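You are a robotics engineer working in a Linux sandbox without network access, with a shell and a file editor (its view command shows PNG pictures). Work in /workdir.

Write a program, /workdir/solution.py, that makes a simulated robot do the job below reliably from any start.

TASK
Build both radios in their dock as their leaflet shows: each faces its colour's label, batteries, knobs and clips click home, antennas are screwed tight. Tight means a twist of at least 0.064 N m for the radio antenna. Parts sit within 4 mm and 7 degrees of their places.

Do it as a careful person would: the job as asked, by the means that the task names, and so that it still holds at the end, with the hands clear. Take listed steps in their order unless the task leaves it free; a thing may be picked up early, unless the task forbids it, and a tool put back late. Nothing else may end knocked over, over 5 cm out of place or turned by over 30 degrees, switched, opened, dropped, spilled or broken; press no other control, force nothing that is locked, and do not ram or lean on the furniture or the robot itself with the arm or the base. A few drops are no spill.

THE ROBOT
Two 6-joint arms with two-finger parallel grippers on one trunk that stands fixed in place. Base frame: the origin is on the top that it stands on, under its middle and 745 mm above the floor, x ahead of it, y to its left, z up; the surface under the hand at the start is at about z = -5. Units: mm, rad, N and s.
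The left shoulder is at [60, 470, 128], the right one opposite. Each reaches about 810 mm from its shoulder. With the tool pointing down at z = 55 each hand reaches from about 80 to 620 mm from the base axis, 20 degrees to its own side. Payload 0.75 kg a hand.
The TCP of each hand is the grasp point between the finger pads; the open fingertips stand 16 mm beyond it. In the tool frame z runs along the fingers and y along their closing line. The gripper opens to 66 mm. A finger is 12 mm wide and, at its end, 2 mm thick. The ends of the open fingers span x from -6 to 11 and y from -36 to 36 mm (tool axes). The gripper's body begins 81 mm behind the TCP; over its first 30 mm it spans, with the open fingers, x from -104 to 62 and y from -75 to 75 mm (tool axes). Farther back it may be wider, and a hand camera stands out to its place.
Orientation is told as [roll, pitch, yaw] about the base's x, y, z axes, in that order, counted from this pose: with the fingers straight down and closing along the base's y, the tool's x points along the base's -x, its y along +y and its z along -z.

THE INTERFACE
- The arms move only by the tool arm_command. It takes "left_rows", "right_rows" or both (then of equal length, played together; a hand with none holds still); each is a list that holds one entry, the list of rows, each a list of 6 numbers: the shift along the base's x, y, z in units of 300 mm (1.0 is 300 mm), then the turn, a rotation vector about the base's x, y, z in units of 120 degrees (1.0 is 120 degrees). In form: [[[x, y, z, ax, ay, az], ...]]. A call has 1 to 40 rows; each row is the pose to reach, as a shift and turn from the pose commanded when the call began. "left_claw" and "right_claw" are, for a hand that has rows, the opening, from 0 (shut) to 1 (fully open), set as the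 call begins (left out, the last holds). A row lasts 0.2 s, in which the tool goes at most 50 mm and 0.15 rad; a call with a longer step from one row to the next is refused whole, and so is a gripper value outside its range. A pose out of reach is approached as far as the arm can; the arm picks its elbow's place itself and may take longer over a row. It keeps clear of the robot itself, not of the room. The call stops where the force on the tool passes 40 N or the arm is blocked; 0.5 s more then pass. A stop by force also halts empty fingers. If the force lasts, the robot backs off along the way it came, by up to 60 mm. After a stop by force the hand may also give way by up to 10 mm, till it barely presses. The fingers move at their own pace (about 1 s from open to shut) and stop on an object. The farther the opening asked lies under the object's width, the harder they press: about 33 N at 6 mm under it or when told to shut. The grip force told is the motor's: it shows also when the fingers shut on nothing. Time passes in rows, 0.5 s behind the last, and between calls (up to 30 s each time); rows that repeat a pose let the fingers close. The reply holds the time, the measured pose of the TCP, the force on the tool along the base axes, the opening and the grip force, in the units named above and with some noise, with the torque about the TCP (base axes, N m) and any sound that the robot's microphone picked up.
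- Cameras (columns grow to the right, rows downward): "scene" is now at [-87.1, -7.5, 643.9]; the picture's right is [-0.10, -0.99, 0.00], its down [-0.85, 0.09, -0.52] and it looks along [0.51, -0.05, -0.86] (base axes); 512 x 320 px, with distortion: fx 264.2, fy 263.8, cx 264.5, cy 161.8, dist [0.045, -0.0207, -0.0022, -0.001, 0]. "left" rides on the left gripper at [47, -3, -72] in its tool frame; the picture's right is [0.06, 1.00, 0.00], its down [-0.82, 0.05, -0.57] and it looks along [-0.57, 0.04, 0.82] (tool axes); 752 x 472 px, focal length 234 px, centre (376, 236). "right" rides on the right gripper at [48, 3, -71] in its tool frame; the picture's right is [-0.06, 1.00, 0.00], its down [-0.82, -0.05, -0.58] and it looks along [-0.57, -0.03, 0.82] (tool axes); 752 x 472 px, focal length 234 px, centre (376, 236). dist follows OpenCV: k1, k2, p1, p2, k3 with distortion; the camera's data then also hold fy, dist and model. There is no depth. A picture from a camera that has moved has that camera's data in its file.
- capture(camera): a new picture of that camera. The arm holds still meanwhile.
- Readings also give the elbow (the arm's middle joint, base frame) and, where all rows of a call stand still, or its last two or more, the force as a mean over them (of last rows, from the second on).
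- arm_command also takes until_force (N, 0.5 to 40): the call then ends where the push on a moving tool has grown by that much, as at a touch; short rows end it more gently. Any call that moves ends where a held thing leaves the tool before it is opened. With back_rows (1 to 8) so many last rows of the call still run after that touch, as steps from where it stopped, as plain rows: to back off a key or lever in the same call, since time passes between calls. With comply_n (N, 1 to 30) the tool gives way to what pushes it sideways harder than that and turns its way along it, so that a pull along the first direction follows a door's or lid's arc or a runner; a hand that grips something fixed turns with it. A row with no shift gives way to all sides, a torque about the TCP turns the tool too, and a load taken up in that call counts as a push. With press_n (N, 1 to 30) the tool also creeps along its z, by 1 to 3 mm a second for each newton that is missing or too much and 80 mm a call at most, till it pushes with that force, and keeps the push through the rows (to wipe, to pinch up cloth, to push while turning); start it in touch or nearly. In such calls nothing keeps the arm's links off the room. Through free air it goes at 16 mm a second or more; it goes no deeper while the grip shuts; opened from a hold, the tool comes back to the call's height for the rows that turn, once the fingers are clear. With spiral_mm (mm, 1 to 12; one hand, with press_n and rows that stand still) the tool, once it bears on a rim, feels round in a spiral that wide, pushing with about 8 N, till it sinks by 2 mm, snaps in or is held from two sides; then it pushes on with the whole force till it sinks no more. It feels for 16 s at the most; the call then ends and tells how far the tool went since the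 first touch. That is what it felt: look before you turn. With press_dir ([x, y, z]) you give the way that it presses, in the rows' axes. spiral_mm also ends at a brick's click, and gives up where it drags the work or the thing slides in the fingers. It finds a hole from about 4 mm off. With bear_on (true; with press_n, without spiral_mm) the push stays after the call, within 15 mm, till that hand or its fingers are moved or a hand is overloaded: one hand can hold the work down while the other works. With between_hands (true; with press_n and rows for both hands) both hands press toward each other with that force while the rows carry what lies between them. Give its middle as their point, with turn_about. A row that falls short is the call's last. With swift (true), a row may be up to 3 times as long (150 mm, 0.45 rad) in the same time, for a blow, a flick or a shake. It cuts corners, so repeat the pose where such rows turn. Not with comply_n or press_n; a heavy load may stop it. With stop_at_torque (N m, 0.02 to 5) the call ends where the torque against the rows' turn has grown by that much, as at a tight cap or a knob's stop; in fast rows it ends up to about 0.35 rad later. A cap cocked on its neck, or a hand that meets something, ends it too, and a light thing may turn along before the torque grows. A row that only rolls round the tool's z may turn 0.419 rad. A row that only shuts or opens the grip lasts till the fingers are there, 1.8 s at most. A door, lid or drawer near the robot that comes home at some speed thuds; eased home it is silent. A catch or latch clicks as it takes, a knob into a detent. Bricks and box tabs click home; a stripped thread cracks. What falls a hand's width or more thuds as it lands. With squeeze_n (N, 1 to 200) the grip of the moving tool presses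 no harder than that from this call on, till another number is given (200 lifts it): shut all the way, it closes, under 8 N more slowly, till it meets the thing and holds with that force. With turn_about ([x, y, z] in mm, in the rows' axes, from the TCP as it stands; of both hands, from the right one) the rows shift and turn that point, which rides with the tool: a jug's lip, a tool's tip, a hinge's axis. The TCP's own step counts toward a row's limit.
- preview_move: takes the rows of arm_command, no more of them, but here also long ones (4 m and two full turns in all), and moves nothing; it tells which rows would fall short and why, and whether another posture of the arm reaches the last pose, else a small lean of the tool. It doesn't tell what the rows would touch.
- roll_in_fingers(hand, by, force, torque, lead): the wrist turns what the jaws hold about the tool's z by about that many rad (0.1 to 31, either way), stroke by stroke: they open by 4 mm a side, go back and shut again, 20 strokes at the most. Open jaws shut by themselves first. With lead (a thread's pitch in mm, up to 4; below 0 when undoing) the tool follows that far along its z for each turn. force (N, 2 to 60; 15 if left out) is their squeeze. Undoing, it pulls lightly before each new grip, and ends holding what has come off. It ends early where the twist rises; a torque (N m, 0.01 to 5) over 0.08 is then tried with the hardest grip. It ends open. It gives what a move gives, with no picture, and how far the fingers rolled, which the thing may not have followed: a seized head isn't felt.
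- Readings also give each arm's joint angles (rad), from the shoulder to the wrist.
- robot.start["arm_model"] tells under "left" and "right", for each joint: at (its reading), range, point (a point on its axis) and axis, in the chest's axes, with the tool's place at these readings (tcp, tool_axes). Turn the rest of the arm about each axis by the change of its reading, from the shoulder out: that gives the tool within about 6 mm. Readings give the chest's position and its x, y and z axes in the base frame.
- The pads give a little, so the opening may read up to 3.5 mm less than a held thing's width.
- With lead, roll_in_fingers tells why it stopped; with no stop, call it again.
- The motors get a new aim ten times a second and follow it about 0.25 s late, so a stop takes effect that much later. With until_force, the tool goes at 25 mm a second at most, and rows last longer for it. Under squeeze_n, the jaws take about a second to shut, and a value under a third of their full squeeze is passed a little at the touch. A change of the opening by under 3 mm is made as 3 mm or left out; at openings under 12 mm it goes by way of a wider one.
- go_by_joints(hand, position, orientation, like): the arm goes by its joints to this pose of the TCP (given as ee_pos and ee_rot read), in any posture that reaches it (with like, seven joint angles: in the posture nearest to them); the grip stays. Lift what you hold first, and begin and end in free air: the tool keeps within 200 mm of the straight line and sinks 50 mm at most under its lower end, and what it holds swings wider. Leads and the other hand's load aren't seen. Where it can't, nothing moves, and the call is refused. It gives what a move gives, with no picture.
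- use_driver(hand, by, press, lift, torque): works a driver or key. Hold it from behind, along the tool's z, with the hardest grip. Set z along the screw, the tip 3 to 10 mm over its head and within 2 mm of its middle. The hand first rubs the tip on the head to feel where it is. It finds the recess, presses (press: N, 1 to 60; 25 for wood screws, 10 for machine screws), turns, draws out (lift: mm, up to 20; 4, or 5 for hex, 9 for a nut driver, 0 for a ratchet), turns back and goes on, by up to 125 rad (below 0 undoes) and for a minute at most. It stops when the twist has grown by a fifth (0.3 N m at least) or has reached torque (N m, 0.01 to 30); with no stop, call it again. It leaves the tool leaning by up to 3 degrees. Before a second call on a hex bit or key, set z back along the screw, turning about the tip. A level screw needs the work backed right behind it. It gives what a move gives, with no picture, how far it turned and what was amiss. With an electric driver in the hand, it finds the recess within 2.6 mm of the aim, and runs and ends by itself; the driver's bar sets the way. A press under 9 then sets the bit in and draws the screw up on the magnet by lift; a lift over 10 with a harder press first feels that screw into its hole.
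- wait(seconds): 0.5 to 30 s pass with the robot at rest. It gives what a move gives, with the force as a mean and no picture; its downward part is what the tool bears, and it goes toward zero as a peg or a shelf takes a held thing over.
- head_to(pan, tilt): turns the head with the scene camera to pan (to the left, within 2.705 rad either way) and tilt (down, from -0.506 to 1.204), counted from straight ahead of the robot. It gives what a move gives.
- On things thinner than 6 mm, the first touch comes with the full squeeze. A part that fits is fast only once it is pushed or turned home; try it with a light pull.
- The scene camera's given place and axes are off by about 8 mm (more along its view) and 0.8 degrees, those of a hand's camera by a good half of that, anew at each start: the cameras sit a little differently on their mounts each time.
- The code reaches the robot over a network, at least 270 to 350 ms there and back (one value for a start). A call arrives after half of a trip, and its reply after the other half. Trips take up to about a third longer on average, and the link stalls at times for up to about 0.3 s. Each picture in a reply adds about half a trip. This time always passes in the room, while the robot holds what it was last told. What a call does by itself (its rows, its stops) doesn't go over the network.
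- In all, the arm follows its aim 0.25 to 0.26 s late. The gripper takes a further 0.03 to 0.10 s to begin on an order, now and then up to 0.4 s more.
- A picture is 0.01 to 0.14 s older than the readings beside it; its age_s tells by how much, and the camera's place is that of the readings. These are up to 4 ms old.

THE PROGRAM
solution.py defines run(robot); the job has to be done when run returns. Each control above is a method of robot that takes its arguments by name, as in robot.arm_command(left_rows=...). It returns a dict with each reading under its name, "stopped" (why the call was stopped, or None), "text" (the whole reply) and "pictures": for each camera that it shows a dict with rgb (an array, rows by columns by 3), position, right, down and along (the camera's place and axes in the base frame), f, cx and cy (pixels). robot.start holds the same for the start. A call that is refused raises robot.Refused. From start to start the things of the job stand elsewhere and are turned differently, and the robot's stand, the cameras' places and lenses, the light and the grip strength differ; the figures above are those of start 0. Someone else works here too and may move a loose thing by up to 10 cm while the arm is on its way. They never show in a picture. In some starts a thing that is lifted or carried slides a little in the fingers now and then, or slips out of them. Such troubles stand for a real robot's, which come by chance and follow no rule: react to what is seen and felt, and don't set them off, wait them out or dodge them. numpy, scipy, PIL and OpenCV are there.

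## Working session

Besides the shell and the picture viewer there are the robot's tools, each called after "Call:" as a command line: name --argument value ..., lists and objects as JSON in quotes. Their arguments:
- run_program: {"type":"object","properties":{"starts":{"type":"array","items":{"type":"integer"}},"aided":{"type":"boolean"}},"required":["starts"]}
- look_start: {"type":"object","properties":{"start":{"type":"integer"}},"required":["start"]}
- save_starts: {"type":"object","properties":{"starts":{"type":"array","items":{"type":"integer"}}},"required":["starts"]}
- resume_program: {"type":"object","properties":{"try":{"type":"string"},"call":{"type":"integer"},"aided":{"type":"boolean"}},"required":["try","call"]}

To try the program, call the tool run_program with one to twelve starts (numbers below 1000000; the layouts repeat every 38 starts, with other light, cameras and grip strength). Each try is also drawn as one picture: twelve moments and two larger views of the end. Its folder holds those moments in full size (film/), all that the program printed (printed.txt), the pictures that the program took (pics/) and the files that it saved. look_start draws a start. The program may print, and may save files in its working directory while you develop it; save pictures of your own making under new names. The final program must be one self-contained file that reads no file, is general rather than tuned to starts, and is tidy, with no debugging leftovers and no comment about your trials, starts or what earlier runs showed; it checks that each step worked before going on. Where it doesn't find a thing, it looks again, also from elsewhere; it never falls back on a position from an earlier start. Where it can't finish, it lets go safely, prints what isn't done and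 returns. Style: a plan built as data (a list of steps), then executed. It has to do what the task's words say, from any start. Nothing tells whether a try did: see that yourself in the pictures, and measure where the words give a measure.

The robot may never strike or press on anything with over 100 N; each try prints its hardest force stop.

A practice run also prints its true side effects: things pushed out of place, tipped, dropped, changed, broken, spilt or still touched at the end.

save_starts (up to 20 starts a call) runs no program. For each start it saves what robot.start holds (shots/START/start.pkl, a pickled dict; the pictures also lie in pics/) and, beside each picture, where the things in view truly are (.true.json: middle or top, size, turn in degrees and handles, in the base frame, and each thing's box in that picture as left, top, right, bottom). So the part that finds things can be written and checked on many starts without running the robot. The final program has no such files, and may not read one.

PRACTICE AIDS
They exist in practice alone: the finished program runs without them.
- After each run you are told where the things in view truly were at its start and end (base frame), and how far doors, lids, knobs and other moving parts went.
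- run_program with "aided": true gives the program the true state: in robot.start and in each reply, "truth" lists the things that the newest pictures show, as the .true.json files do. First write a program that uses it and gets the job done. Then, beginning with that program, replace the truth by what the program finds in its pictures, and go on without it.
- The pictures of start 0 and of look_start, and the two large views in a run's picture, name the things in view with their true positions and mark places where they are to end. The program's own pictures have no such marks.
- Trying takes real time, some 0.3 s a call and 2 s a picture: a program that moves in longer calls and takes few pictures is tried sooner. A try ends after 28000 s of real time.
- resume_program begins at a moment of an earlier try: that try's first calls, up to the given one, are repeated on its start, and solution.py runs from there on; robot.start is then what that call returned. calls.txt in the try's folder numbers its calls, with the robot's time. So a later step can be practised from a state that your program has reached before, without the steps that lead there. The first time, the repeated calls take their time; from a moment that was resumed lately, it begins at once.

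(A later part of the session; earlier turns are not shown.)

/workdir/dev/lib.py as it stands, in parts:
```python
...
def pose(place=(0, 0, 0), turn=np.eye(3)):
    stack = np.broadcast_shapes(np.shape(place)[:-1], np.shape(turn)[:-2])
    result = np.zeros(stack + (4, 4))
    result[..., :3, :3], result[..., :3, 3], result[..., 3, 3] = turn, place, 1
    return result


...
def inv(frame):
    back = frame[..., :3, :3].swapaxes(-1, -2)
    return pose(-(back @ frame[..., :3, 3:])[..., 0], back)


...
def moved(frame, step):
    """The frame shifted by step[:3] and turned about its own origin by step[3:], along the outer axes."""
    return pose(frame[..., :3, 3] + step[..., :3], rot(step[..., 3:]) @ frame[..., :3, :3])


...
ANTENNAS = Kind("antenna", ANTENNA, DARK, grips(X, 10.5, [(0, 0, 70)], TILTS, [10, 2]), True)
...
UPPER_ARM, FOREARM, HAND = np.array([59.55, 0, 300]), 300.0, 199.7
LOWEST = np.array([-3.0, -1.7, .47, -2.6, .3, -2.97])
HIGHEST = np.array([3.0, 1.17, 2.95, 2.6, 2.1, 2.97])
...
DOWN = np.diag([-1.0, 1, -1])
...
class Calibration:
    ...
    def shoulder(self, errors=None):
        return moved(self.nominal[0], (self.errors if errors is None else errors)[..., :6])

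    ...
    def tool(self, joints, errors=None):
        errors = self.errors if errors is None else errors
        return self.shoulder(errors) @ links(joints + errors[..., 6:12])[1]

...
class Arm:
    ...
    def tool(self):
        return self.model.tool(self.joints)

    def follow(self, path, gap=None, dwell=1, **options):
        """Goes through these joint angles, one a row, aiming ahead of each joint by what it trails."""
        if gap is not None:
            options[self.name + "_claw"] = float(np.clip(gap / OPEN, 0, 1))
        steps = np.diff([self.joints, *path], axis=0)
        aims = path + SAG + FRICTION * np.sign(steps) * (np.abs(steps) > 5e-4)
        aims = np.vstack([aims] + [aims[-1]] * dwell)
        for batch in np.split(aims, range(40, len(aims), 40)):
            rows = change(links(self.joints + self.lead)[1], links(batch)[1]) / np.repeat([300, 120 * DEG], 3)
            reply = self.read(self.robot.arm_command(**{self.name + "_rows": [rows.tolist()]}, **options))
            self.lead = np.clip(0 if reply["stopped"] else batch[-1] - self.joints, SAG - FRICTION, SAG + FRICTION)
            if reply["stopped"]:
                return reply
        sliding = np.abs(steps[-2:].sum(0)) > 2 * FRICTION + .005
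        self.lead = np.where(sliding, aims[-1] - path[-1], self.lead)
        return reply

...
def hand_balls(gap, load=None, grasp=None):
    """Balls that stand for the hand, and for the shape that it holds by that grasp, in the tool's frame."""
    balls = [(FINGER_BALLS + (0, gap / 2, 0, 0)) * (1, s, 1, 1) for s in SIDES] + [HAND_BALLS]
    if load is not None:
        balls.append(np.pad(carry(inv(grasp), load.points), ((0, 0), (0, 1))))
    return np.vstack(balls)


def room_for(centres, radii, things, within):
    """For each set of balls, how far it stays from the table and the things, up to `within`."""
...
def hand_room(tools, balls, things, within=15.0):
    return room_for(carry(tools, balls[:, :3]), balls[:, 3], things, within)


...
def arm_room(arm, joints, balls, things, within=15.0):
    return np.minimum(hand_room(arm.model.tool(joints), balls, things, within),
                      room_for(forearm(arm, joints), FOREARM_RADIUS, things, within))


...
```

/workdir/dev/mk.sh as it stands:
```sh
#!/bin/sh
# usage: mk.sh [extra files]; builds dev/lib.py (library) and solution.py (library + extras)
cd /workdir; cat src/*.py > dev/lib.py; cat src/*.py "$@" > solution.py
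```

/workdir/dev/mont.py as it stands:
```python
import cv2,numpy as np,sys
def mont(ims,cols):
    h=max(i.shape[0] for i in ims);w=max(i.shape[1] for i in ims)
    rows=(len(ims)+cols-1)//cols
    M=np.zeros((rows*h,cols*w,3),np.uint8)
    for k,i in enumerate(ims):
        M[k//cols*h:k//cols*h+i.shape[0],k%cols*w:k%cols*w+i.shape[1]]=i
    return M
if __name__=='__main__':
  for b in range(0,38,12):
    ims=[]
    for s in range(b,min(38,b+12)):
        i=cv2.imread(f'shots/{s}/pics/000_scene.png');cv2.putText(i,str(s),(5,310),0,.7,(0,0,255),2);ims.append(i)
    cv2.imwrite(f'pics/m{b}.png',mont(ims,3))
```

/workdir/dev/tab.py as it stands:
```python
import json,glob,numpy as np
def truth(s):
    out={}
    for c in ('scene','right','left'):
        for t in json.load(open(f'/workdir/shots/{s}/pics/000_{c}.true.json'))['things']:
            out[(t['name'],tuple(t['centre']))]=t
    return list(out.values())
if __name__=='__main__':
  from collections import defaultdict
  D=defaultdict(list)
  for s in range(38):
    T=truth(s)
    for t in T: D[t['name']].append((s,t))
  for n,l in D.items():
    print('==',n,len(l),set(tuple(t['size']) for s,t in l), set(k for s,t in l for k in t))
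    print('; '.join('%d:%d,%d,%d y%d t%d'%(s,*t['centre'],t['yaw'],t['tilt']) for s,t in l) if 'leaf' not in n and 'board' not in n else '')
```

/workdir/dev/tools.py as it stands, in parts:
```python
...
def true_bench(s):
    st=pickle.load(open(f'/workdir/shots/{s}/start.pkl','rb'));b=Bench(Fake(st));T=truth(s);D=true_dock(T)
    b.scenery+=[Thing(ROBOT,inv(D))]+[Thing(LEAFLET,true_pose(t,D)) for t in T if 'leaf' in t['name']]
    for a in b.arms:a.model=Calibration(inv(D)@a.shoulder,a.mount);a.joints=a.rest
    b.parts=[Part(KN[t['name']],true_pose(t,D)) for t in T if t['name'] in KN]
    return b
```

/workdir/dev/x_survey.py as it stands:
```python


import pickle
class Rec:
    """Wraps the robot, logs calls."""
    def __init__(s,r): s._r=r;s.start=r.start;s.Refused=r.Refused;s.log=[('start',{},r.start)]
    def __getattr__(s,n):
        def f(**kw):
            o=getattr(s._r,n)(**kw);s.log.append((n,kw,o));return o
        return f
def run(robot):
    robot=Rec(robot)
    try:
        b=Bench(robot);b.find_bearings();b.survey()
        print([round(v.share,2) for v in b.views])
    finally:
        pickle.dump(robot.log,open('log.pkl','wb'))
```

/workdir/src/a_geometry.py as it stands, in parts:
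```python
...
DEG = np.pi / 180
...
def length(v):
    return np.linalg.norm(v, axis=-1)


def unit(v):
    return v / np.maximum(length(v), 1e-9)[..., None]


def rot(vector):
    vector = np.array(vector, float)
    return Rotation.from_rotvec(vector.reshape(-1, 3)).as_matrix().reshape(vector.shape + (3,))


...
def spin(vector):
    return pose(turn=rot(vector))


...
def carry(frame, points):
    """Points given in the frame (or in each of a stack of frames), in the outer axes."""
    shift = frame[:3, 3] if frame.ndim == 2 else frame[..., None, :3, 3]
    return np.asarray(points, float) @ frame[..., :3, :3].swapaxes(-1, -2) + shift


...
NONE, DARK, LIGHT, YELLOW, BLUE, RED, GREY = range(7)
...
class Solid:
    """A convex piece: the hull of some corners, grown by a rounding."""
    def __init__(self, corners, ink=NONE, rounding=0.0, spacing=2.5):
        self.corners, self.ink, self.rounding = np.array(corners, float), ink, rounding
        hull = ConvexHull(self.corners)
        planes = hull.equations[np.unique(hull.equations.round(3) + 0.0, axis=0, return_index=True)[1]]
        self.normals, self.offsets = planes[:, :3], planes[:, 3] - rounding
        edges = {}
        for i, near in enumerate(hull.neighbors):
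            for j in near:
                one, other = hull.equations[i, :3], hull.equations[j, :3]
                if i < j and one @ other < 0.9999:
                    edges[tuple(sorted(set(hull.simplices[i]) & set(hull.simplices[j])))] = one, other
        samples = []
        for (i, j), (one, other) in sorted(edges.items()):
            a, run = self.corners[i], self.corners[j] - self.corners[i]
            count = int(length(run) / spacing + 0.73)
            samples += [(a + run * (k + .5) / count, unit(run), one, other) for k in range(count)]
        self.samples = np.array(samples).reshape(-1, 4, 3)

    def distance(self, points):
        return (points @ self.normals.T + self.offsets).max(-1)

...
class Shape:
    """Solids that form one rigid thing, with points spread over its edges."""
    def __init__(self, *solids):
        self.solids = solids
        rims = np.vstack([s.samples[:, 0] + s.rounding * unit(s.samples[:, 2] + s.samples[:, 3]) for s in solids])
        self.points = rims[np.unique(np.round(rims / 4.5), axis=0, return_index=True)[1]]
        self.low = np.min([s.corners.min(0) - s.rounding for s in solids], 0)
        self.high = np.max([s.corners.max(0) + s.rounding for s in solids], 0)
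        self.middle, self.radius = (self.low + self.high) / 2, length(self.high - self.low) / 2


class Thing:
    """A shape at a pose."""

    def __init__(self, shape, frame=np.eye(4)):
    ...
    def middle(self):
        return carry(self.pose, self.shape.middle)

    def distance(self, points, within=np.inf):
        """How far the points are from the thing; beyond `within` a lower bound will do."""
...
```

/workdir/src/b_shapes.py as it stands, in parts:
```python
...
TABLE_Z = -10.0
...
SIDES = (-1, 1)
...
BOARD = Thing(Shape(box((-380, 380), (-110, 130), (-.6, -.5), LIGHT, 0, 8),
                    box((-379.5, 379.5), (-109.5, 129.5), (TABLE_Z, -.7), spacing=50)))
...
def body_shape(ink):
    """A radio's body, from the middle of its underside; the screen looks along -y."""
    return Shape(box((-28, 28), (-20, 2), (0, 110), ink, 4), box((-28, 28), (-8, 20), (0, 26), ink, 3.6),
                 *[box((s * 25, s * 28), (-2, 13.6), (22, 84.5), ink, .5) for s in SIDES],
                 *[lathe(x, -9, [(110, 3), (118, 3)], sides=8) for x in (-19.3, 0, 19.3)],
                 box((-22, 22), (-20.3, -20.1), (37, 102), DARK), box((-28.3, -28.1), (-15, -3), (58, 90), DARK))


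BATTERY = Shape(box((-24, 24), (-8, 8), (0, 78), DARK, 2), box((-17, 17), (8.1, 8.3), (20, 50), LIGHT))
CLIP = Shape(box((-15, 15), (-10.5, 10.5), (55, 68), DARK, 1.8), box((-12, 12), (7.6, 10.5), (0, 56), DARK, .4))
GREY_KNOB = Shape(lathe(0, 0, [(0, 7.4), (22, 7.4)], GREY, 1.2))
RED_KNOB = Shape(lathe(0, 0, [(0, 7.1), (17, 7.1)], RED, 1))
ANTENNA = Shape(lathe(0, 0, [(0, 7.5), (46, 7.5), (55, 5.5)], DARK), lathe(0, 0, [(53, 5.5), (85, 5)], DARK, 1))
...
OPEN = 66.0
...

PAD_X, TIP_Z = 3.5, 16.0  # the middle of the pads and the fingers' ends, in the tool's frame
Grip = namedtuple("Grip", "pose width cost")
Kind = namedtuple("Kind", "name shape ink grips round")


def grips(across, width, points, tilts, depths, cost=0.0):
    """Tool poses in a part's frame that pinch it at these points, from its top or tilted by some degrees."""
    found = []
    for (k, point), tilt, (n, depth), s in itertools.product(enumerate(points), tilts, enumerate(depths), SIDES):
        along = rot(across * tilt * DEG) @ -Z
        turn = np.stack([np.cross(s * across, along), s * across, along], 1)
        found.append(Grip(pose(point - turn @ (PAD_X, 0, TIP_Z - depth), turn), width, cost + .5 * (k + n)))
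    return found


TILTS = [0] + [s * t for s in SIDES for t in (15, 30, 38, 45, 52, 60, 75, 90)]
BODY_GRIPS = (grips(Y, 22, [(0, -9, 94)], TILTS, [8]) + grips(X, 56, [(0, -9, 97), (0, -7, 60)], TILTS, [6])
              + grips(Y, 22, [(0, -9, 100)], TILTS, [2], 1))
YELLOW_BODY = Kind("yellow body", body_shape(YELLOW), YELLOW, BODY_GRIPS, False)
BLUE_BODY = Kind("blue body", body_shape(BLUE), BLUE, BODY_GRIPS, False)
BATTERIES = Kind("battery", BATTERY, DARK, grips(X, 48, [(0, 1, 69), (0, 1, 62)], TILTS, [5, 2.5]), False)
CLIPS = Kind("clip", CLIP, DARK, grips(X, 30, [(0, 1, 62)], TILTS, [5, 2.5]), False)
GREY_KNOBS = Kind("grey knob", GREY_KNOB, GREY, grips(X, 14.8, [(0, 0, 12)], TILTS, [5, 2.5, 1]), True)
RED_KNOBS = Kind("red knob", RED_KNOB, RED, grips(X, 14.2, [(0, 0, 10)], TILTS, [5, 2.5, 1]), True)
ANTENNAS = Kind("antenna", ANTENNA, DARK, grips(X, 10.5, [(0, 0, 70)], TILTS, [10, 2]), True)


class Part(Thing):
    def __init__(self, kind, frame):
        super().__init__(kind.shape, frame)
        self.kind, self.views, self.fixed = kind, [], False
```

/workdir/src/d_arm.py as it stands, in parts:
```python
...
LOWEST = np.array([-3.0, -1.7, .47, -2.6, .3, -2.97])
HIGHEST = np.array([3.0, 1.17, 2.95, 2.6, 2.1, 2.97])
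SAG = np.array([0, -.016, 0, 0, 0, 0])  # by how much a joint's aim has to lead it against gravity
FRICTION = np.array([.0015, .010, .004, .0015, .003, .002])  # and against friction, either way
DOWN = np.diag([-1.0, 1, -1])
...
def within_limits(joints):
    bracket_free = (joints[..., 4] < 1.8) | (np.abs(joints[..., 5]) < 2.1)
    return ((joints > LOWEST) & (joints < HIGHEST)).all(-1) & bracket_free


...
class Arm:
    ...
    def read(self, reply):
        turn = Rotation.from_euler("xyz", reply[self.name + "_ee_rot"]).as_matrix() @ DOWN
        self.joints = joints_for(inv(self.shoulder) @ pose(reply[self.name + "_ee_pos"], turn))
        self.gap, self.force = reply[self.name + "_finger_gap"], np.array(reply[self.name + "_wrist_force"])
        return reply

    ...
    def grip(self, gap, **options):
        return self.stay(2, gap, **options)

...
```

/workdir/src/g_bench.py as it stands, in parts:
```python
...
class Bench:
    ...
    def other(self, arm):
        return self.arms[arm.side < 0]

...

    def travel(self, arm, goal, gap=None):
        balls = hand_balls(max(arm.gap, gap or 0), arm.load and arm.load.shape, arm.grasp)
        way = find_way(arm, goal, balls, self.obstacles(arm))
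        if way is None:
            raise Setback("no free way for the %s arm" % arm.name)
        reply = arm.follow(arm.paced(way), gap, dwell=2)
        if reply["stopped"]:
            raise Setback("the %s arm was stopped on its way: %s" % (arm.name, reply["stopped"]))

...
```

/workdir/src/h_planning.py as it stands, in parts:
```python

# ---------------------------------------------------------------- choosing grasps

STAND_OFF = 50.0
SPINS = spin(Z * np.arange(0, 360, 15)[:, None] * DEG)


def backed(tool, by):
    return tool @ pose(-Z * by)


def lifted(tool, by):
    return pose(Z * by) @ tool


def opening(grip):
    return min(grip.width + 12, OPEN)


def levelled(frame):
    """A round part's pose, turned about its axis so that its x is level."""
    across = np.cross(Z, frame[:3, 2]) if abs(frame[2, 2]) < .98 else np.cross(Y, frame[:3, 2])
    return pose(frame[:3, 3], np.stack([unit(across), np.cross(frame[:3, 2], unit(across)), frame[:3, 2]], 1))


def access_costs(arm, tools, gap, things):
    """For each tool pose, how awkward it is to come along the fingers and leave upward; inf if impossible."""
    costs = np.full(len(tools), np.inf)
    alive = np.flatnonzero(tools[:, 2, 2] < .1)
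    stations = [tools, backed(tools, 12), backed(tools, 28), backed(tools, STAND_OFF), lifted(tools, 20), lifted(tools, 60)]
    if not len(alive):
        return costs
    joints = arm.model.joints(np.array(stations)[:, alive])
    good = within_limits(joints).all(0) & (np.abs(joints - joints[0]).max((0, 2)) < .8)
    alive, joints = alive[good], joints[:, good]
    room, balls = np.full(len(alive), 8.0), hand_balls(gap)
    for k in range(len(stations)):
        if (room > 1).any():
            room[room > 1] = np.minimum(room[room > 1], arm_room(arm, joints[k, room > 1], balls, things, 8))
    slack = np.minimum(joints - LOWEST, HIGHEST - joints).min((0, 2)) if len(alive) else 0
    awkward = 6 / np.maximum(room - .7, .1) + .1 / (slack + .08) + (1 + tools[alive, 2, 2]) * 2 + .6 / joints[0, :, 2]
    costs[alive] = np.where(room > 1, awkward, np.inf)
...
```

View /workdir/start0/pics/000_scene.png

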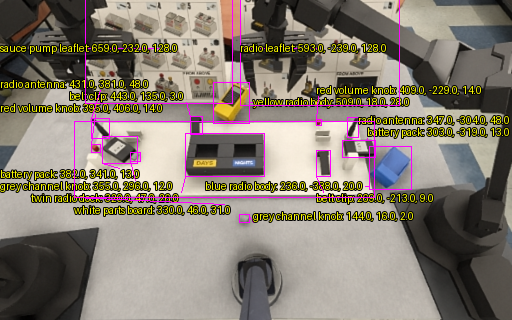

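```bash
cd /workdir && sh dev/mk.sh dev/x_survey.py && cat > dev/t_lay.py <<'E'
from tools import *
import sys
for s in range(38):
    try:b=true_bench(s)
    except Exception as e: print(s,'ERR',e);continue
    o=[]
    for p in sorted(b.parts,key=lambda p:p.kind.name):
        if p.kind is ANTENNAS:continue
        t=np.degrees(np.arccos(p.pose[2,2]));m=p.middle
        d=np.degrees(np.arctan2(p.pose[1,2],p.pose[0,2]))
        if t<5 and 'knob' in p.kind.name:continue
        o.append('%s(%d,%d%s)'%(p.kind.name[:2],m[0],m[1],' U' if t<5 else (' t%d'%t if abs(t-90)>6 else '')+' %d'%d))
    print(s,' '.join(o))
E
cd dev && python t_lay.py
```

```text
0 ba(-299,26 -32) ba(365,28 -179) bl(442,-30 46) cl(-102,111 t82 96) cl(264,-18 t72 92) gr(-251,4 -112) gr(52,-170 156) ye(5,191 t77 -124)
1 ba(-28,-103 45) ba(264,-100 62) bl(228,18 U) cl(-393,-35 t73 76) cl(394,-96 t72 90) gr(-369,117 9) gr(213,168 -176) ye(-104,170 12)
2 ba(-179,-83 63) ba(158,-28 -26) bl(343,-97 U) cl(-297,6 t72 94) cl(151,135 t79 163) gr(-372,30 145) gr(16,-85 -122) ye(-222,-12 U)
3 ba(-94,137 6) ba(386,-22 t78 -164) bl(370,-96 U) cl(-377,32 t82 144) cl(234,60 -156) gr(-397,-46 48) gr(325,16 -164) ye(53,107 0)
4 ba(-239,-49 103) ba(354,-87 -133) bl(191,-107 0) cl(-296,-102 t82 -80) cl(205,81 t72 117) gr(-259,21 167) gr(44,-129 -170) re(-311,115 0) re(127,-38 0) ye(-365,-72 0)
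5 ba(20,110 -35) ba(301,90 U) bl(190,91 U) cl(-99,111 t72 39) cl(357,20 t72 117) gr(-290,103 51) gr(352,-95 -19) re(-143,-121 -87) ye(-217,118 U)
6 ba(-332,115 -43) ba(73,139 t102 84) bl(291,159 0) cl(-96,132 t82 133) cl(292,-84 t72 -87) gr(-357,-42 167) gr(355,-12 156) ye(-217,-86 U)
7 ba(-182,-55 -167) ba(146,-100 -137) bl(10,194 111) cl(-248,-104 t72 161) cl(349,-73 t72 16) gr(127,144 16) gr(198,-62 -12) re(187,146 91) ye(-240,189 -90)
8 ba(-283,-112 t101 -120) ba(188,-5 86) bl(235,-71 U) cl(-151,-89 t68 101) cl(206,113 t82 81) gr(-330,-78 -98) gr(165,-105 -108) ye(82,107 U)
9 ba(-386,-54 t97 122) ba(283,-68 146) bl(160,9 U) cl(-279,6 t72 88) cl(315,25 t72 15) gr(155,65 179) gr(42,117 166) ye(-184,-17 U)
10 ba(-199,124 -82) ba(358,-1 158) bl(-16,125 U) cl(-232,-93 t72 12) cl(364,-90 t82 -17) gr(-379,-37 -143) gr(150,-13 158) re(396,47 179) ye(-297,-87 0)
11 ba(-279,123 -175) ba(268,25 165) bl(258,-53 U) cl(-225,7 t72 -89) cl(85,115 t82 89) gr(-290,29 -151) gr(319,-69 22) ye(-143,56 U)
12 ba(-169,98 74) ba(252,-34 -14) bl(12,192 132) cl(-61,95 t72 163) cl(194,32 t72 -54) gr(120,-91 -55) gr(288,-1 -3) re(13,-82 0) ye(-217,-50 U)
13 ba(-154,-11 155) ba(40,93 -21) bl(194,-47 U) cl(-308,140 t61 -30) cl(274,14 t72 -51) gr(-10,82 -78) gr(122,151 t179 0) re(306,-131 101) ye(-138,98 U)
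14 ba(-236,-115 t98 -38) ba(274,-87 -101) bl(367,-170 -58) cl(-289,28 t72 132) cl(6,90 t72 27) gr(-119,-98 -174) gr(-1,-121 t119 139) ye(-445,-76 -159)
15 ba(-105,113 85) ba(-3,-120 t79 80) bl(346,183 t68 91) cl(-147,116 t82 86) cl(157,93 t72 -137) gr(-208,-127 174) gr(104,-102 -139) ye(-227,-173 -41)
16 ba(-38,83 0) ba(124,105 45) bl(-52,-103 U) cl(-280,99 t72 5) cl(371,-45 t82 -14) gr(-202,13 -126) gr(202,-84 -123) ye(-60,133 U)
17 ba(-225,89 90) ba(346,-69 170) bl(118,-233 t96 93) cl(-43,-117 t61 163) cl(275,21 -113) gr(-144,20 -158) gr(149,109 -79) ye(73,112 U)
18 ba(-369,25 -66) ba(114,136 t101 103) bl(351,18 U) cl(-254,-78 t72 61) cl(171,151 -85) gr(255,-90 -55) re(-406,-63 173) ye(-143,100 U)
19 ba(-72,-112 t76 99) ba(187,128 168) bl(112,130 U) cl(-13,127 t72 -157) cl(285,-95 t72 174) gr(-135,24 -80) gr(44,81 52) ye(-264,130 0)
20 ba(-187,-1 119) ba(75,87 178) bl(-44,111 0) cl(-298,-91 t65 98) cl(303,32 t72 -173) gr(142,-79 50) gr(376,-50 15) re(-224,57 0) re(-41,-86 0) ye(137,182 t39 9)
21 ba(-212,9 135) ba(225,-19 -85) bl(370,-12 U) cl(-224,113 t65 -102) cl(164,-4 t72 -54) gr(-184,122 29) gr(-18,-100 146) re(173,156 -89) ye(54,113 U)
22 ba(-263,-88 83) ba(212,-65 179) bl(144,-70 0) cl(-176,24 t72 -113) cl(366,-100 t62 65) gr(-26,142 7) gr(316,113 -11) re(-310,-129 88) ye(-144,-66 U)
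23 ba(-277,8 -83) ba(-43,118 97) bl(251,-102 U) cl(-369,-25 t70 48) cl(27,99 t72 157) gr(-197,-72 -173) gr(200,57 93) ye(86,127 U)
24 ba(-88,-109 -34) ba(216,124 66) bl(206,34 U) cl(-265,-54 t72 -175) cl(111,-107 t82 -110) gr(-22,125 -5) gr(297,-121 -176) ye(-203,10 U)
25 ba(-165,139 t101 99) ba(-32,120 -54) bl(317,-133 t14 120) cl(-233,112 t72 -15) cl(53,92 t72 164) gr(91,-139 -166) gr(-126,-95 167) re(-262,-125 82) ye(-215,-21 U)
26 ba(-31,-96 -169) ba(112,121 171) bl(245,-58 U) cl(-347,24 t72 148) cl(76,-102 t64 57) gr(-384,153 -32) gr(397,-3 -105) re(-264,42 0) re(175,-119 89) ye(-151,-176 -104)
27 ba(-372,18 130) ba(367,124 0) bl(279,-63 U) cl(-214,11 t72 44) cl(133,-109 t61 109) gr(-172,86 -43) gr(109,120 -53) ye(-76,108 U)
28 ba(-56,103 -177) ba(89,-108 -54) bl(81,117 U) cl(-287,7 t72 -124) cl(275,-56 t72 106) gr(-116,144 4) gr(295,-100 -84) re(-3,100 0) ye(-165,25 U)
29 ba(-240,109 -12) ba(73,-91 6) bl(155,24 U) cl(-181,-84 t72 -106) cl(354,3 t72 95) gr(-115,-80 -140) gr(295,19 -24) ye(-262,16 U)
30 ba(-257,135 t81 -130) ba(363,-90 -68) bl(89,-109 U) cl(-360,136 t61 -50) cl(162,-61 t72 78) gr(1,111 63) gr(311,36 -19) ye(9,189 32)
31 ba(-391,-5 -91) ba(238,105 -160) bl(98,118 U) cl(-255,11 t72 11) cl(227,-29 t72 -96) gr(2,99 83) gr(191,20 135) re(-229,100 0) ye(-170,-86 U)
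32 ba(-168,112 -14) ba(389,64 -115) bl(223,-9 U) cl(-73,126 t61 -73) cl(174,129 t83 159) gr(72,99 -106) gr(322,34 -36) ye(13,118 U)
33 ba(-320,-82 -27) ba(170,12 178) bl(-40,-103 U) cl(-233,114 t82 113) cl(279,-64 t72 93) gr(-188,27 24) gr(341,38 -12) re(-370,124 0) re(337,-63 0) ye(-86,120 U)
34 ba(-119,134 156) ba(14,-104 123) bl(255,-100 U) cl(-384,26 t61 -35) cl(218,20 t72 -151) gr(-209,76 -89) gr(123,-101 155) re(-294,156 -90) re(403,118 178) ye(-220,-99 U)
35 ba(-31,112 -7) ba(285,117 -6) bl(12,-107 U) cl(-236,21 t72 117) cl(198,110 t82 96) gr(-139,63 -154) gr(131,-50 98) re(-405,34 167) re(398,-3 0) ye(-322,-97 0)
36 ba(-278,-40 -136) ba(211,71 -108) bl(203,-96 0) cl(-188,13 t72 2) cl(378,-24 t72 -95) gr(-98,-86 36) gr(352,-83 22) ye(-192,-64 U)
37 ba(-238,-85 -144) ba(204,19 9) bl(90,-101 U) cl(-242,62 87) cl(345,113 t72 175) gr(-242,-38 108) gr(-68,139 t126 -4) ye(-38,-103 U)/workdir/dev/t_lay.py:9: RuntimeWarning: invalid value encountered in arccos
  t=np.degrees(np.arccos(p.pose[2,2]));m=p.middle
```

```bash
cd /workdir && python - <<'E'
import re
def sub(f,a,b,c=1):
    s=open(f).read();assert a in s,(f,a);open(f,'w').write(s.replace(a,b,c))
f='src/a_geometry.py'
sub(f,"        self.corners, self.ink, self.rounding = np.array(corners, float), ink, rounding\n","        self.corners, self.ink, self.rounding, self.spacing = np.array(corners, float), ink, rounding, spacing\n")
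sub(f,"""length(self.high - self.low) / 2

""","""length(self.high - self.low) / 2

    def joined(self, other, place):
        return Shape(*self.solids, *[Solid(s.corners + place, s.ink, s.rounding, s.spacing) for s in other.solids])

""")
f='src/b_shapes.py'
s=open(f).read()
s=s[:s.index("PAD_X, TIP_Z")]+'''PAD_X, TIP_Z = 3.5, 16.0  # the middle of the pads and the fingers' ends, in the tool's frame
PINCH = np.array([PAD_X, 0, 12])
Grip = namedtuple("Grip", "pose width cost")
Kind = namedtuple("Kind", "name shape ink round rests grips")  # rests: tilts about x at which it can be put down


def grips(across, width, points, depths, cost=0.0):
    """Tool poses in a part's frame that pinch it at these points, from its top or tilted away from there."""
    tilts = [0, 180] + [s * t for s in SIDES for t in (15, 30, 38, 45, 52, 60, 75, 90, 105, 120, 135, 150)]
    found = []
    for (k, point), tilt, (n, depth), s in itertools.product(enumerate(points), tilts, enumerate(depths), SIDES):
        along = rot(across * tilt * DEG) @ -Z
        turn = np.stack([np.cross(s * across, along), s * across, along], 1)
        found.append(Grip(pose(point - turn @ (PAD_X, 0, TIP_Z - depth), turn), width, cost + .5 * k + 1.5 * n))
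    return found


BODY_GRIPS = (grips(Y, 22, [(0, -9, 94), (0, -9, 60), (0, -9, 103)], [7])
              + grips(X, 56, [(0, -9, 97), (0, -7, 60), (0, 0, 16)], [6]))
YELLOW_BODY = Kind("yellow body", body_shape(YELLOW), YELLOW, False, (0, 96, -90), BODY_GRIPS)
BLUE_BODY = Kind("blue body", body_shape(BLUE), BLUE, False, (0, 96, -90), BODY_GRIPS)
BATTERIES = Kind("battery", BATTERY, DARK, False, (0, 90, -90),
                 grips(X, 48, [(0, 0, 69), (0, 0, 39), (0, 0, 12)], [5, 2]) + grips(Y, 16, [(0, 0, 64)], [5], 1))
CLIPS = Kind("clip", CLIP, DARK, False, (72, -90),
             grips(X, 30, [(0, 0, 61.5)], [5, 2]) + grips(Y, 21, [(0, 0, 61.5)], [5], 1))
GREY_KNOBS = Kind("grey knob", GREY_KNOB, GREY, True, (0, 90, -90), grips(X, 14.8, [(0, 0, 13)], [4, 2, .5]))
RED_KNOBS = Kind("red knob", RED_KNOB, RED, True, (0, 90, -90), grips(X, 14.2, [(0, 0, 10)], [4, 2, .5]))
ANTENNAS = Kind("antenna", ANTENNA, DARK, True, (0, 90, -90),
                grips(X, 10.5, [(0, 0, 70)], [10]) + grips(X, 15, [(0, 0, 36)], [3, 1], 3))


class Part(Thing):
    """A thing to be built in, with the views that show it where it is now."""

    def __init__(self, kind, frame, views=()):
        super().__init__(kind.shape, frame)
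        self.kind, self.views = kind, list(views)
'''
s=s.replace("GREY, 1.2))","GREY, 1.2, 1.2))").replace("RED, 1))","RED, 1, 1.2))")
open(f,'w').write(s)
sub('src/d_arm.py',"SAG = np.array([0, -.016, 0, 0, 0, 0])","SAG = np.array([0, -.017, -.007, 0, 0, 0])")
sub('src/d_arm.py',"FRICTION = np.array([.0015, .010, .004, .0015, .003, .002])","FRICTION = np.array([.002, .010, .005, .0025, .003, .002])")
open('src/h_planning.py','w').write('''

# ---------------------------------------------------------------- choosing grasps

STAND_OFF, LIFT = 50.0, 45.0
REGRASP_COST = 12.0
SPINS = spin(Z * np.arange(0, 360, 15)[:, None] * DEG)
SPOTS = [(x, y, 0) for x in range(-350, 351, 25) for y in range(-90, 111, 20)]
HOOKS = [pose((s * 325, -30, 7), rot(Z * turn)) @ pose(Y * 2) for s in SIDES for turn in (0, np.pi)]
Move = namedtuple("Move", "cost arm grip start end last")


def backed(tool, by):
    return tool @ pose(-Z * by)


def lifted(tool, by):
    return pose(Z * by) @ tool


def opening(grip):
    return min(grip.width + 12, OPEN)


def likenesses(kind, frame):
    """The poses in which a part fills the same room as in this one; the first has a round part's x level."""
    if not kind.round:
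        return frame[None]
    axis = frame[:3, 2]
    across = unit(np.cross(Z if abs(axis[2]) < .98 else Y, axis))
    return pose(frame[:3, 3], np.stack([across, np.cross(axis, across), axis], 1)) @ SPINS


def resting(shape, turns, spots):
    """The poses in which the shape, so turned, rests with its middle over these spots."""
    lowest = (shape.points @ turns[..., 2, :, None])[..., 0].min(-1)
    return pose(spots - turns @ shape.middle * (1, 1, 0) - Z * lowest[..., None], turns)


def parking_poses(bench, part, count):
    """Free places where a part can be put down for a new grasp; the same ones are tried each time."""
    dice, shape, things = np.random.default_rng(count), part.shape, bench.things(part)
    between_arms = [(x, y, z) for x in range(-60, 61, 20) for y, z in ((-88, 0), (-165, TABLE_Z), (-200, TABLE_Z))]
    tilts = dice.choice(part.kind.rests[:1] * 2 + part.kind.rests, (8 * count, 1))
    turns = dice.choice(SPINS[:, :3, :3], 8 * count) @ rot(X * tilts * DEG)
    frames = resting(shape, turns, dice.choice(SPOTS + between_arms * 4, 8 * count))
    points = carry(frames, shape.points)
    on_board = BOARD.distance(points * (1, 1, 0) - 5 * Z)
    level = (on_board < -3).all(1) | (on_board > 10).all(1)
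    frames = frames[level & (room_for(points + Z * 12, 0, things, 11) >= 11)][:count]
    hooks = [hook for hook in HOOKS if part.kind is CLIPS and bench.is_free(part, hook)]
    return np.array([*frames, *hooks])


def access_costs(arm, tools, gap, things):
    """For each tool pose, how awkward it is to come along the fingers and leave upward; inf if impossible."""
    costs, balls = np.full(len(tools), np.inf), hand_balls(gap)
    alive = np.flatnonzero(within_limits(arm.model.joints(tools))) if len(tools) else []
    if not len(alive):
        return costs
    tools = tools[alive]
    joints = arm.model.joints(np.array([backed(tools, by) for by in (0, 20, STAND_OFF)] + [lifted(tools, LIFT)]))
    room = np.where(within_limits(joints).all(0) & (np.abs(joints - joints[0]).max((0, 2)) < .8), 8.0, 0)
    for station in joints:
        if (room > 1).any():
            room[room > 1] = np.minimum(room[room > 1], arm_room(arm, station[room > 1], balls, things, 8))
    slack = np.maximum(np.minimum(joints - LOWEST, HIGHEST - joints).min((0, 2)), 0)
    awkward = 5 / np.maximum(room - .7, .1) + .15 / (slack + .08) + (1 + tools[:, 2, 2]) * 2 + 1 / joints[0, :, 2] ** 2
    costs[alive] = np.where(room > 1, awkward, np.inf)
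    return costs


def hold_costs(bench, part, frames, lean=62):
    """The cost of holding the part at each of these poses, with each arm, by each grip; the tool leans so far at most."""
    poses, _, own_costs = (np.array(column) for column in zip(*part.kind.grips))
    tools, gaps = frames[:, None] @ poses, np.array([opening(grip) for grip in part.kind.grips])
    usable = (-tools[..., 2, 2] > np.cos(lean * DEG)) & (np.abs(tools[..., 2, 1]) < (.3 if part.kind.round else .75))
    costs = np.full((len(frames), 2, len(gaps)), np.inf)
    for (k, arm), gap in itertools.product(enumerate(bench.arms), set(gaps)):
        chosen = usable & (gaps == gap)
        costs[:, k][chosen] = access_costs(arm, tools[chosen], gap, bench.things(part))
    return costs + own_costs + 4 * np.abs(tools[:, None, :, 2, 1])


def next_move(bench, part, goal):
    """The first move of the best chain of grasps that ends with the part set straight down at the goal, or None."""
    starts, goals = likenesses(part.kind, part.pose), likenesses(part.kind, goal)
    taking, finishing = hold_costs(bench, part, starts), 3 * hold_costs(bench, part, goals, 8)
    if not np.isfinite(taking).any():
        return None
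    for count in (0, 120, 600):
        ends, leaving = goals, finishing
        if count:
            stops = parking_poses(bench, part, count)
            ends, stopping = np.concatenate([goals, stops]), hold_costs(bench, part, stops)
            for _ in range(4):
                onward = (stopping + leaving.min(0)).min((1, 2), keepdims=True)
                leaving = np.concatenate([finishing, stopping + onward + REGRASP_COST])
        totals = taking.min(0) + leaving.min(0)
        if np.isfinite(totals).any():
            a, g = np.unravel_index(totals.argmin(), totals.shape)
            start, end = taking[:, a, g].argmin(), leaving[:, a, g].argmin()
            return Move(totals[a, g], bench.arms[a], part.kind.grips[g], starts[start], ends[end], end < len(goals))
    return None
''')
sub('src/g_bench.py',"    def travel(self",'''    def is_free(self, part, frame):
        points = carry(frame, part.shape.points)
        return all(other.distance(points).min() > 2 for other in self.parts if other is not part)

    def travel(self''')
E
sh dev/mk.sh dev/x_survey.py; cat > dev/t_plan.py <<'E'
from tools import *
SEAT=[(BATTERIES,(0,10,26)),(GREY_KNOBS,(0,-9,110)),(RED_KNOBS,(19.3,-9,110)),(CLIPS,(0,13,49)),(ANTENNAS,(-19.3,-9,110))]
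for s in map(int,sys.argv[1:]):
    b=true_bench(s);t0=time.time();o=[];R={}
    for kind,side,seat in [(YELLOW_BODY,-1,None),(BLUE_BODY,1,None)]+[(k,sd,st) for k,st in SEAT for sd in SIDES]:
        c=[p for p in b.parts if p.kind is kind]
        if not c:o.append(kind.name[:2]+'?');continue
        p=max(c,key=lambda p:p.middle[0]*side)
        goal=pose((50*side,0,20)) if seat is None else R[side].pose@pose(seat)
        d=kind.name[:2]+':'
        for n in range(6):
            m=next_move(b,p,goal)
            if m is None:d+='NONE(%d,%d)'%tuple(p.middle[:2]);break
            if n==0:d+='%d'%m.cost
            d+=m.arm.name[0].upper();p.pose=m.end
            if m.last:break
        p.pose=goal
        if seat is None:R[side]=p
        else:R[side].shape=R[side].shape.joined(p.shape,seat);b.parts.remove(p)
        o.append(d)
    print(s,' '.join(o),'%ds'%(time.time()-t0),flush=True)
E
cd dev && python t_plan.py 0 1 2 3
```

```text
0 ye:20LL bl:23RR ba:32LL ba:54RRR gr:42LLL gr:35LL re:7L re:8R cl:58LLL cl:NONE(264,-18) an:6L an:37RL 109s
1 ye:37LLL bl:6R ba:51LLL ba:40RR gr:27LL gr:NONE(213,168) re:22RL re:7R cl:46LLL cl:34RR an:5L an:22R 74s
2 ye:5L bl:11R ba:51LLL ba:51RRR gr:27LL gr:31LR re:11L re:6R cl:44LLL cl:47RRR an:7L an:7R 67s
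3 ye:7L bl:9R ba:36LL ba:29RL gr:50LLL gr:62RRL re:21LL re:10R cl:30LL cl:46RLL an:5L an:22RL 68s
```

```bash
cd /workdir/dev && cat > t_a.py <<'E'
from tools import *
o=[]
for s in range(38):
    b=true_bench(s);D=inv(b.scenery[8].pose)
    q=[a.model.joints(pose((x,-9,204),DOWN))[2] for a in b.arms for x in (-69.3,30.7)]
    o.append('%d:(%d,%d,%d)L%.2f/%.2f R%.2f'%(s,D[0,3],D[1,3],np.degrees(np.arctan2(D[1,1],D[0,1])),q[0],q[1],q[3]))
print('  '.join(o))
print([(round(j['range'][0],2),round(j['range'][1],2)) for j in b.robot.start['arm_model']['left']['joints']] if 'joints' in b.robot.start['arm_model']['left'] else b.robot.start['arm_model']['left'].keys())
b=true_bench(2)
for p in b.parts:
  if p.kind is BATTERIES:
    a=b.arms[int(p.middle[0]>0)]
    for g in p.kind.grips[:104:1]:
        t=p.pose@g.pose
        if g.cost==0 and .5<-t[2,2]<.8 and g.pose[2,2]<0:
            q=a.model.joints(np.array([t,backed(t,50),lifted(t,45)]));print(p.middle,round(np.degrees(np.arccos(-t[2,2]))),q[0],q[1],within_limits(q),arm_room(a,q,hand_balls(60),b.things(p)))
E
python t_a.py
```

```text
0:(319,47,-6)L1.27/0.70 R0.20  1:(280,29,-2)L1.32/0.69 R0.71  2:(282,-19,-4)L1.07/0.20 R1.09  3:(289,72,1)L1.49/1.01 R0.20  4:(284,-8,-5)L1.10/0.20 R0.99  5:(293,-5,-6)L1.11/0.20 R0.96  6:(295,16,5)L1.23/0.20 R0.74  7:(261,1,14)L1.27/0.20 R1.00  8:(320,19,-3)L1.17/0.20 R0.63  9:(278,19,4)L1.29/0.51 R0.79  10:(315,44,-3)L1.29/0.68 R0.20  11:(315,-27,-1)L0.90/0.20 R1.03  12:(315,-42,-5)L0.78/0.20 R1.12  13:(236,-9,13)L1.24/0.20 R1.12  14:(284,22,-3)L1.29/0.62 R0.78  15:(278,-6,11)L1.18/0.20 R0.99  16:(273,29,4)L1.37/0.72 R0.76  17:(236,14,-1)L1.34/0.69 R0.97  18:(259,-31,14)L1.10/0.20 R1.20  19:(295,-27,10)L1.02/0.20 R1.08  20:(270,-29,9)L1.05/0.20 R1.15  21:(299,-23,0)L0.98/0.20 R1.03  22:(326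,-21,4)L0.91/0.20 R0.91  23:(291,4,-3)L1.15/0.20 R0.87  24:(316,-72,-3)L0.34/0.20 R1.25  25:(244,-2,9)L1.28/0.37 R1.08  26:(214,-8,12)L1.31/0.44 R1.17  27:(280,-27,8)L1.04/0.20 R1.12  28:(240,-1,12)L1.30/0.44 R1.08  29:(212,7,-11)L1.36/0.77 R1.09  30:(298,-11,3)L1.08/0.20 R0.98  31:(295,-55,4)L0.76/0.20 R1.22  32:(259,-20,13)L1.13/0.20 R1.12  33:(220,-7,8)L1.31/0.47 R1.17  34:(231,21,-13)L1.38/0.86 R0.95  35:(296,-45,4)L0.86/0.20 R1.17  36:(241,10,-10)L1.30/0.69 R0.99  37:(201,8,-13)L1.37/0.80 R1.10
dict_keys(['at', 'range', 'point', 'axis', 'slides', 'tcp', 'tool_axes'])
[-179.37  -83.16    7.65] 60 [-0.89  0.9   1.19 -0.34  2.04  2.8 ] [-0.86  1.02  0.86 -0.36  2.25  2.74] [False False False] [-22.52  -7.74  -5.42]
[-179.37  -83.16    7.65] 60 [-0.89  0.92  1.17 -0.34  2.05 -0.34] [-0.86  1.05  0.83 -0.36  2.26 -0.4 ] [ True False False] [-41.6  -16.6  -10.69]
[-179.37  -83.16    7.65] 52 [-0.9   0.8   1.3  -0.3   1.9   2.82] [-0.87  0.88  1.02 -0.3   2.09  2.78] [False False False] [-14.89  -0.11  -5.89]
[-179.37  -83.16    7.65] 52 [-0.9   0.82  1.27 -0.29  1.91 -0.32] [-0.87  0.91  0.99 -0.3   2.1  -0.36] [ True False  True] [-18.64  -3.47  -5.53]
[-179.37  -83.16    7.65] 45 [-0.91  0.72  1.39 -0.26  1.78  2.82] [-0.89  0.77  1.16 -0.26  1.96  2.79] [ True False False] [-9.36  1.15 -5.78]
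[-179.37  -83.16    7.65] 45 [-0.91  0.74  1.37 -0.26  1.78 -0.32] [-0.88  0.8   1.13 -0.26  1.96 -0.35] [ True  True  True] [-15.06   3.3   -5.92]
[-179.37  -83.16    7.65] 38 [-0.93  0.63  1.49 -0.23  1.65  2.81] [-0.9   0.66  1.29 -0.23  1.82  2.8 ] [ True False  True] [-6.   -3.88 -6.19]
[-179.37  -83.16    7.65] 38 [-0.92  0.66  1.46 -0.23  1.65 -0.32] [-0.9   0.69  1.26 -0.22  1.82 -0.34] [ True  True  True] [-11.29  -0.95  -6.06]
[158.17 -28.63   7.65] 60 [ 1.01  0.14  2.89  3.12  0.94 -3.14] [ 1.   -0.15  3.03  3.11  0.79 -3.13] [False False False] [-33.32 -35.2   -8.97]
[158.17 -28.63   7.65] 60 [1.01 0.19 2.9  3.12 0.99 0.  ] [ 1.   -0.09  3.04  3.11  0.86  0.01] [False False False] [-41.6  -37.47  -7.29]
[158.17 -28.63   7.65] 52 [ 1.01  0.    2.83  3.12  0.6  -3.13] [ 1.01 -0.33  2.94  3.1   0.37 -3.11] [False False False] [-14.26 -18.17   5.26]
[158.17 -28.63   7.65] 52 [1.01 0.03 2.85 3.12 0.64 0.01] [ 1.01 -0.31  2.96  3.1   0.41  0.03] [False False False] [-18.64 -22.07  -3.14]
[158.17 -28.63   7.65] 45 [ 1.02 -0.07  2.76  3.11  0.33 -3.12] [ 1.01 -0.38  2.84  3.01  0.1  -3.03] [False False False] [-1.16 -0.61 15.  ]
[158.17 -28.63   7.65] 45 [ 1.02 -0.06  2.78  3.11  0.37  0.02] [ 1.01 -0.38  2.86  3.04  0.13  0.09] [False False False] [ -7.92  -9.55 -26.37]
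[158.17 -28.63   7.65] 38 [ 1.02 -0.1   2.68  3.07  0.1  -3.08] [ 1.01 -0.38  2.73  0.07  0.13 -0.08] [False False False] [ 0.67 11.96 15.  ]
[158.17 -28.63   7.65] 38 [ 1.02 -0.1   2.7   3.08  0.13  0.05] [ 1.01 -0.38  2.75  0.09  0.11  3.04] [False False False] [ -7.89 -32.79 -24.18]
```

```bash
cd /workdir && cat > dev/ed.py <<'E'
def sub(f,a,b,c=1):
    import glob
    f=glob.glob('/workdir/src/%s_*.py'%f)[0] if len(f)==1 else f
    s=open(f).read();assert a in s,(f,a);open(f,'w').write(s.replace(a,b,c))
def cut(f,a,z,b):
    "replace from a up to (not including) z; z=None: to the end"
    import glob
    f=glob.glob('/workdir/src/%s_*.py'%f)[0] if len(f)==1 else f
    s=open(f).read();i=s.index(a);j=len(s) if z is None else s.index(z,i+1);open(f,'w').write(s[:i]+b+s[j:])
E
cd dev; python - <<'E'
from ed import *
sub('d','''    def follow(self''','''    def eased(self, tool):
        """The tool pose, leaned toward the shoulder about its fingertips where the arm would else be stretched."""
        outward = tool[..., :3, 3] - self.model.shoulder()[:3, 3]
        lean = np.clip((length(outward - tool[..., :3, 2] * HAND) - EASY_SPAN) / (.85 * HAND), 0, .4)
        step = np.concatenate([0 * outward, unit(np.cross(outward, Z)) * lean[..., None]], -1)
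        return moved(tool @ pose(PINCH), step) @ pose(-PINCH)

    def follow(self''')
sub('d','LOWEST =','EASY_SPAN = 584.0  # from shoulder to wrist\nLOWEST =')
sub('b',"grips(X, 10.5, [(0, 0, 70)], [10]) + grips(X, 15, [(0, 0, 36)], [3, 1], 3))","grips(X, 15, [(0, 0, 38)], [5, 2, .5]))")
sub('b',"(0, 90, -90),\n                grips(X, 15,","(0, 90, -90), grips(X, 15,")
sub('h',"    joints = arm.model.joints(np.array([backed(tools, by) for by in (0, 20, STAND_OFF)] + [lifted(tools, LIFT)]))",
"    away = arm.eased(np.array([backed(tools, 20), backed(tools, STAND_OFF), lifted(tools, LIFT)]))\n    joints = arm.model.joints(np.array([tools, *away]))")
sub('h',"lean=62","lean=78")
sub('h',"    alive = np.flatnonzero(within_limits(arm.model.joints(tools))) if len(tools) else []","    alive = np.flatnonzero(within_limits(arm.model.joints(tools)) & (hand_room(tools, balls[::-7], []) > 1)) if len(tools) else []")
E
sh mk.sh dev/x_survey.py; export OMP_NUM_THREADS=1 OPENBLAS_NUM_THREADS=1; python -m cProfile -s tottime t_plan.py 0 24 | head -22
```

```text
0 ye:20LL bl:23RR ba:32LL ba:53RRR gr:42LLL gr:30LL re:7L re:8R cl:58LLL cl:33RR an:5L an:23RL 106s
24 ye:10L bl:5R ba:32RR ba:48RRR gr:24RR gr:NONE(297,-121) re:23LR re:6R cl:47LRR cl:29RR an:12L an:5R 70s
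         2388893 function calls (2372769 primitive calls) in 177.555 seconds

   Ordered by: internal time

   ncalls  tottime  percall  cumtime  percall filename:lineno(function)
   264579   81.459    0.000   81.459    0.000 {method 'reduce' of 'numpy.ufunc' objects}
    37213   45.218    0.001   97.979    0.003 lib.py:117(distance)
     8130   31.082    0.004  150.665    0.019 lib.py:175(distance)
    44823   10.491    0.000   10.576    0.000 lib.py:60(carry)
     2092    3.464    0.002  170.777    0.082 lib.py:706(room_for)
    30440    1.906    0.000   12.890    0.000 _linalg.py:2623(norm)
    21993    0.750    0.000    0.791    0.000 lib.py:35(rot)
     2632    0.485    0.000    1.145    0.000 lib.py:476(links)
      570    0.248    0.000    0.432    0.001 lib.py:485(joints_for)
    17719    0.141    0.000    0.281    0.000 lib.py:44(pose)
      876    0.107    0.000    1.010    0.001 lib.py:723(forearm)
     1196    0.095    0.000  168.901    0.141 lib.py:719(hand_room)
      348    0.081    0.000  175.510    0.504 lib.py:964(access_costs)
      242    0.080    0.000    0.236    0.001 lib.py:592(eased)
       91    0.078    0.001    0.233    0.003 lib.py:99(__init__)
```

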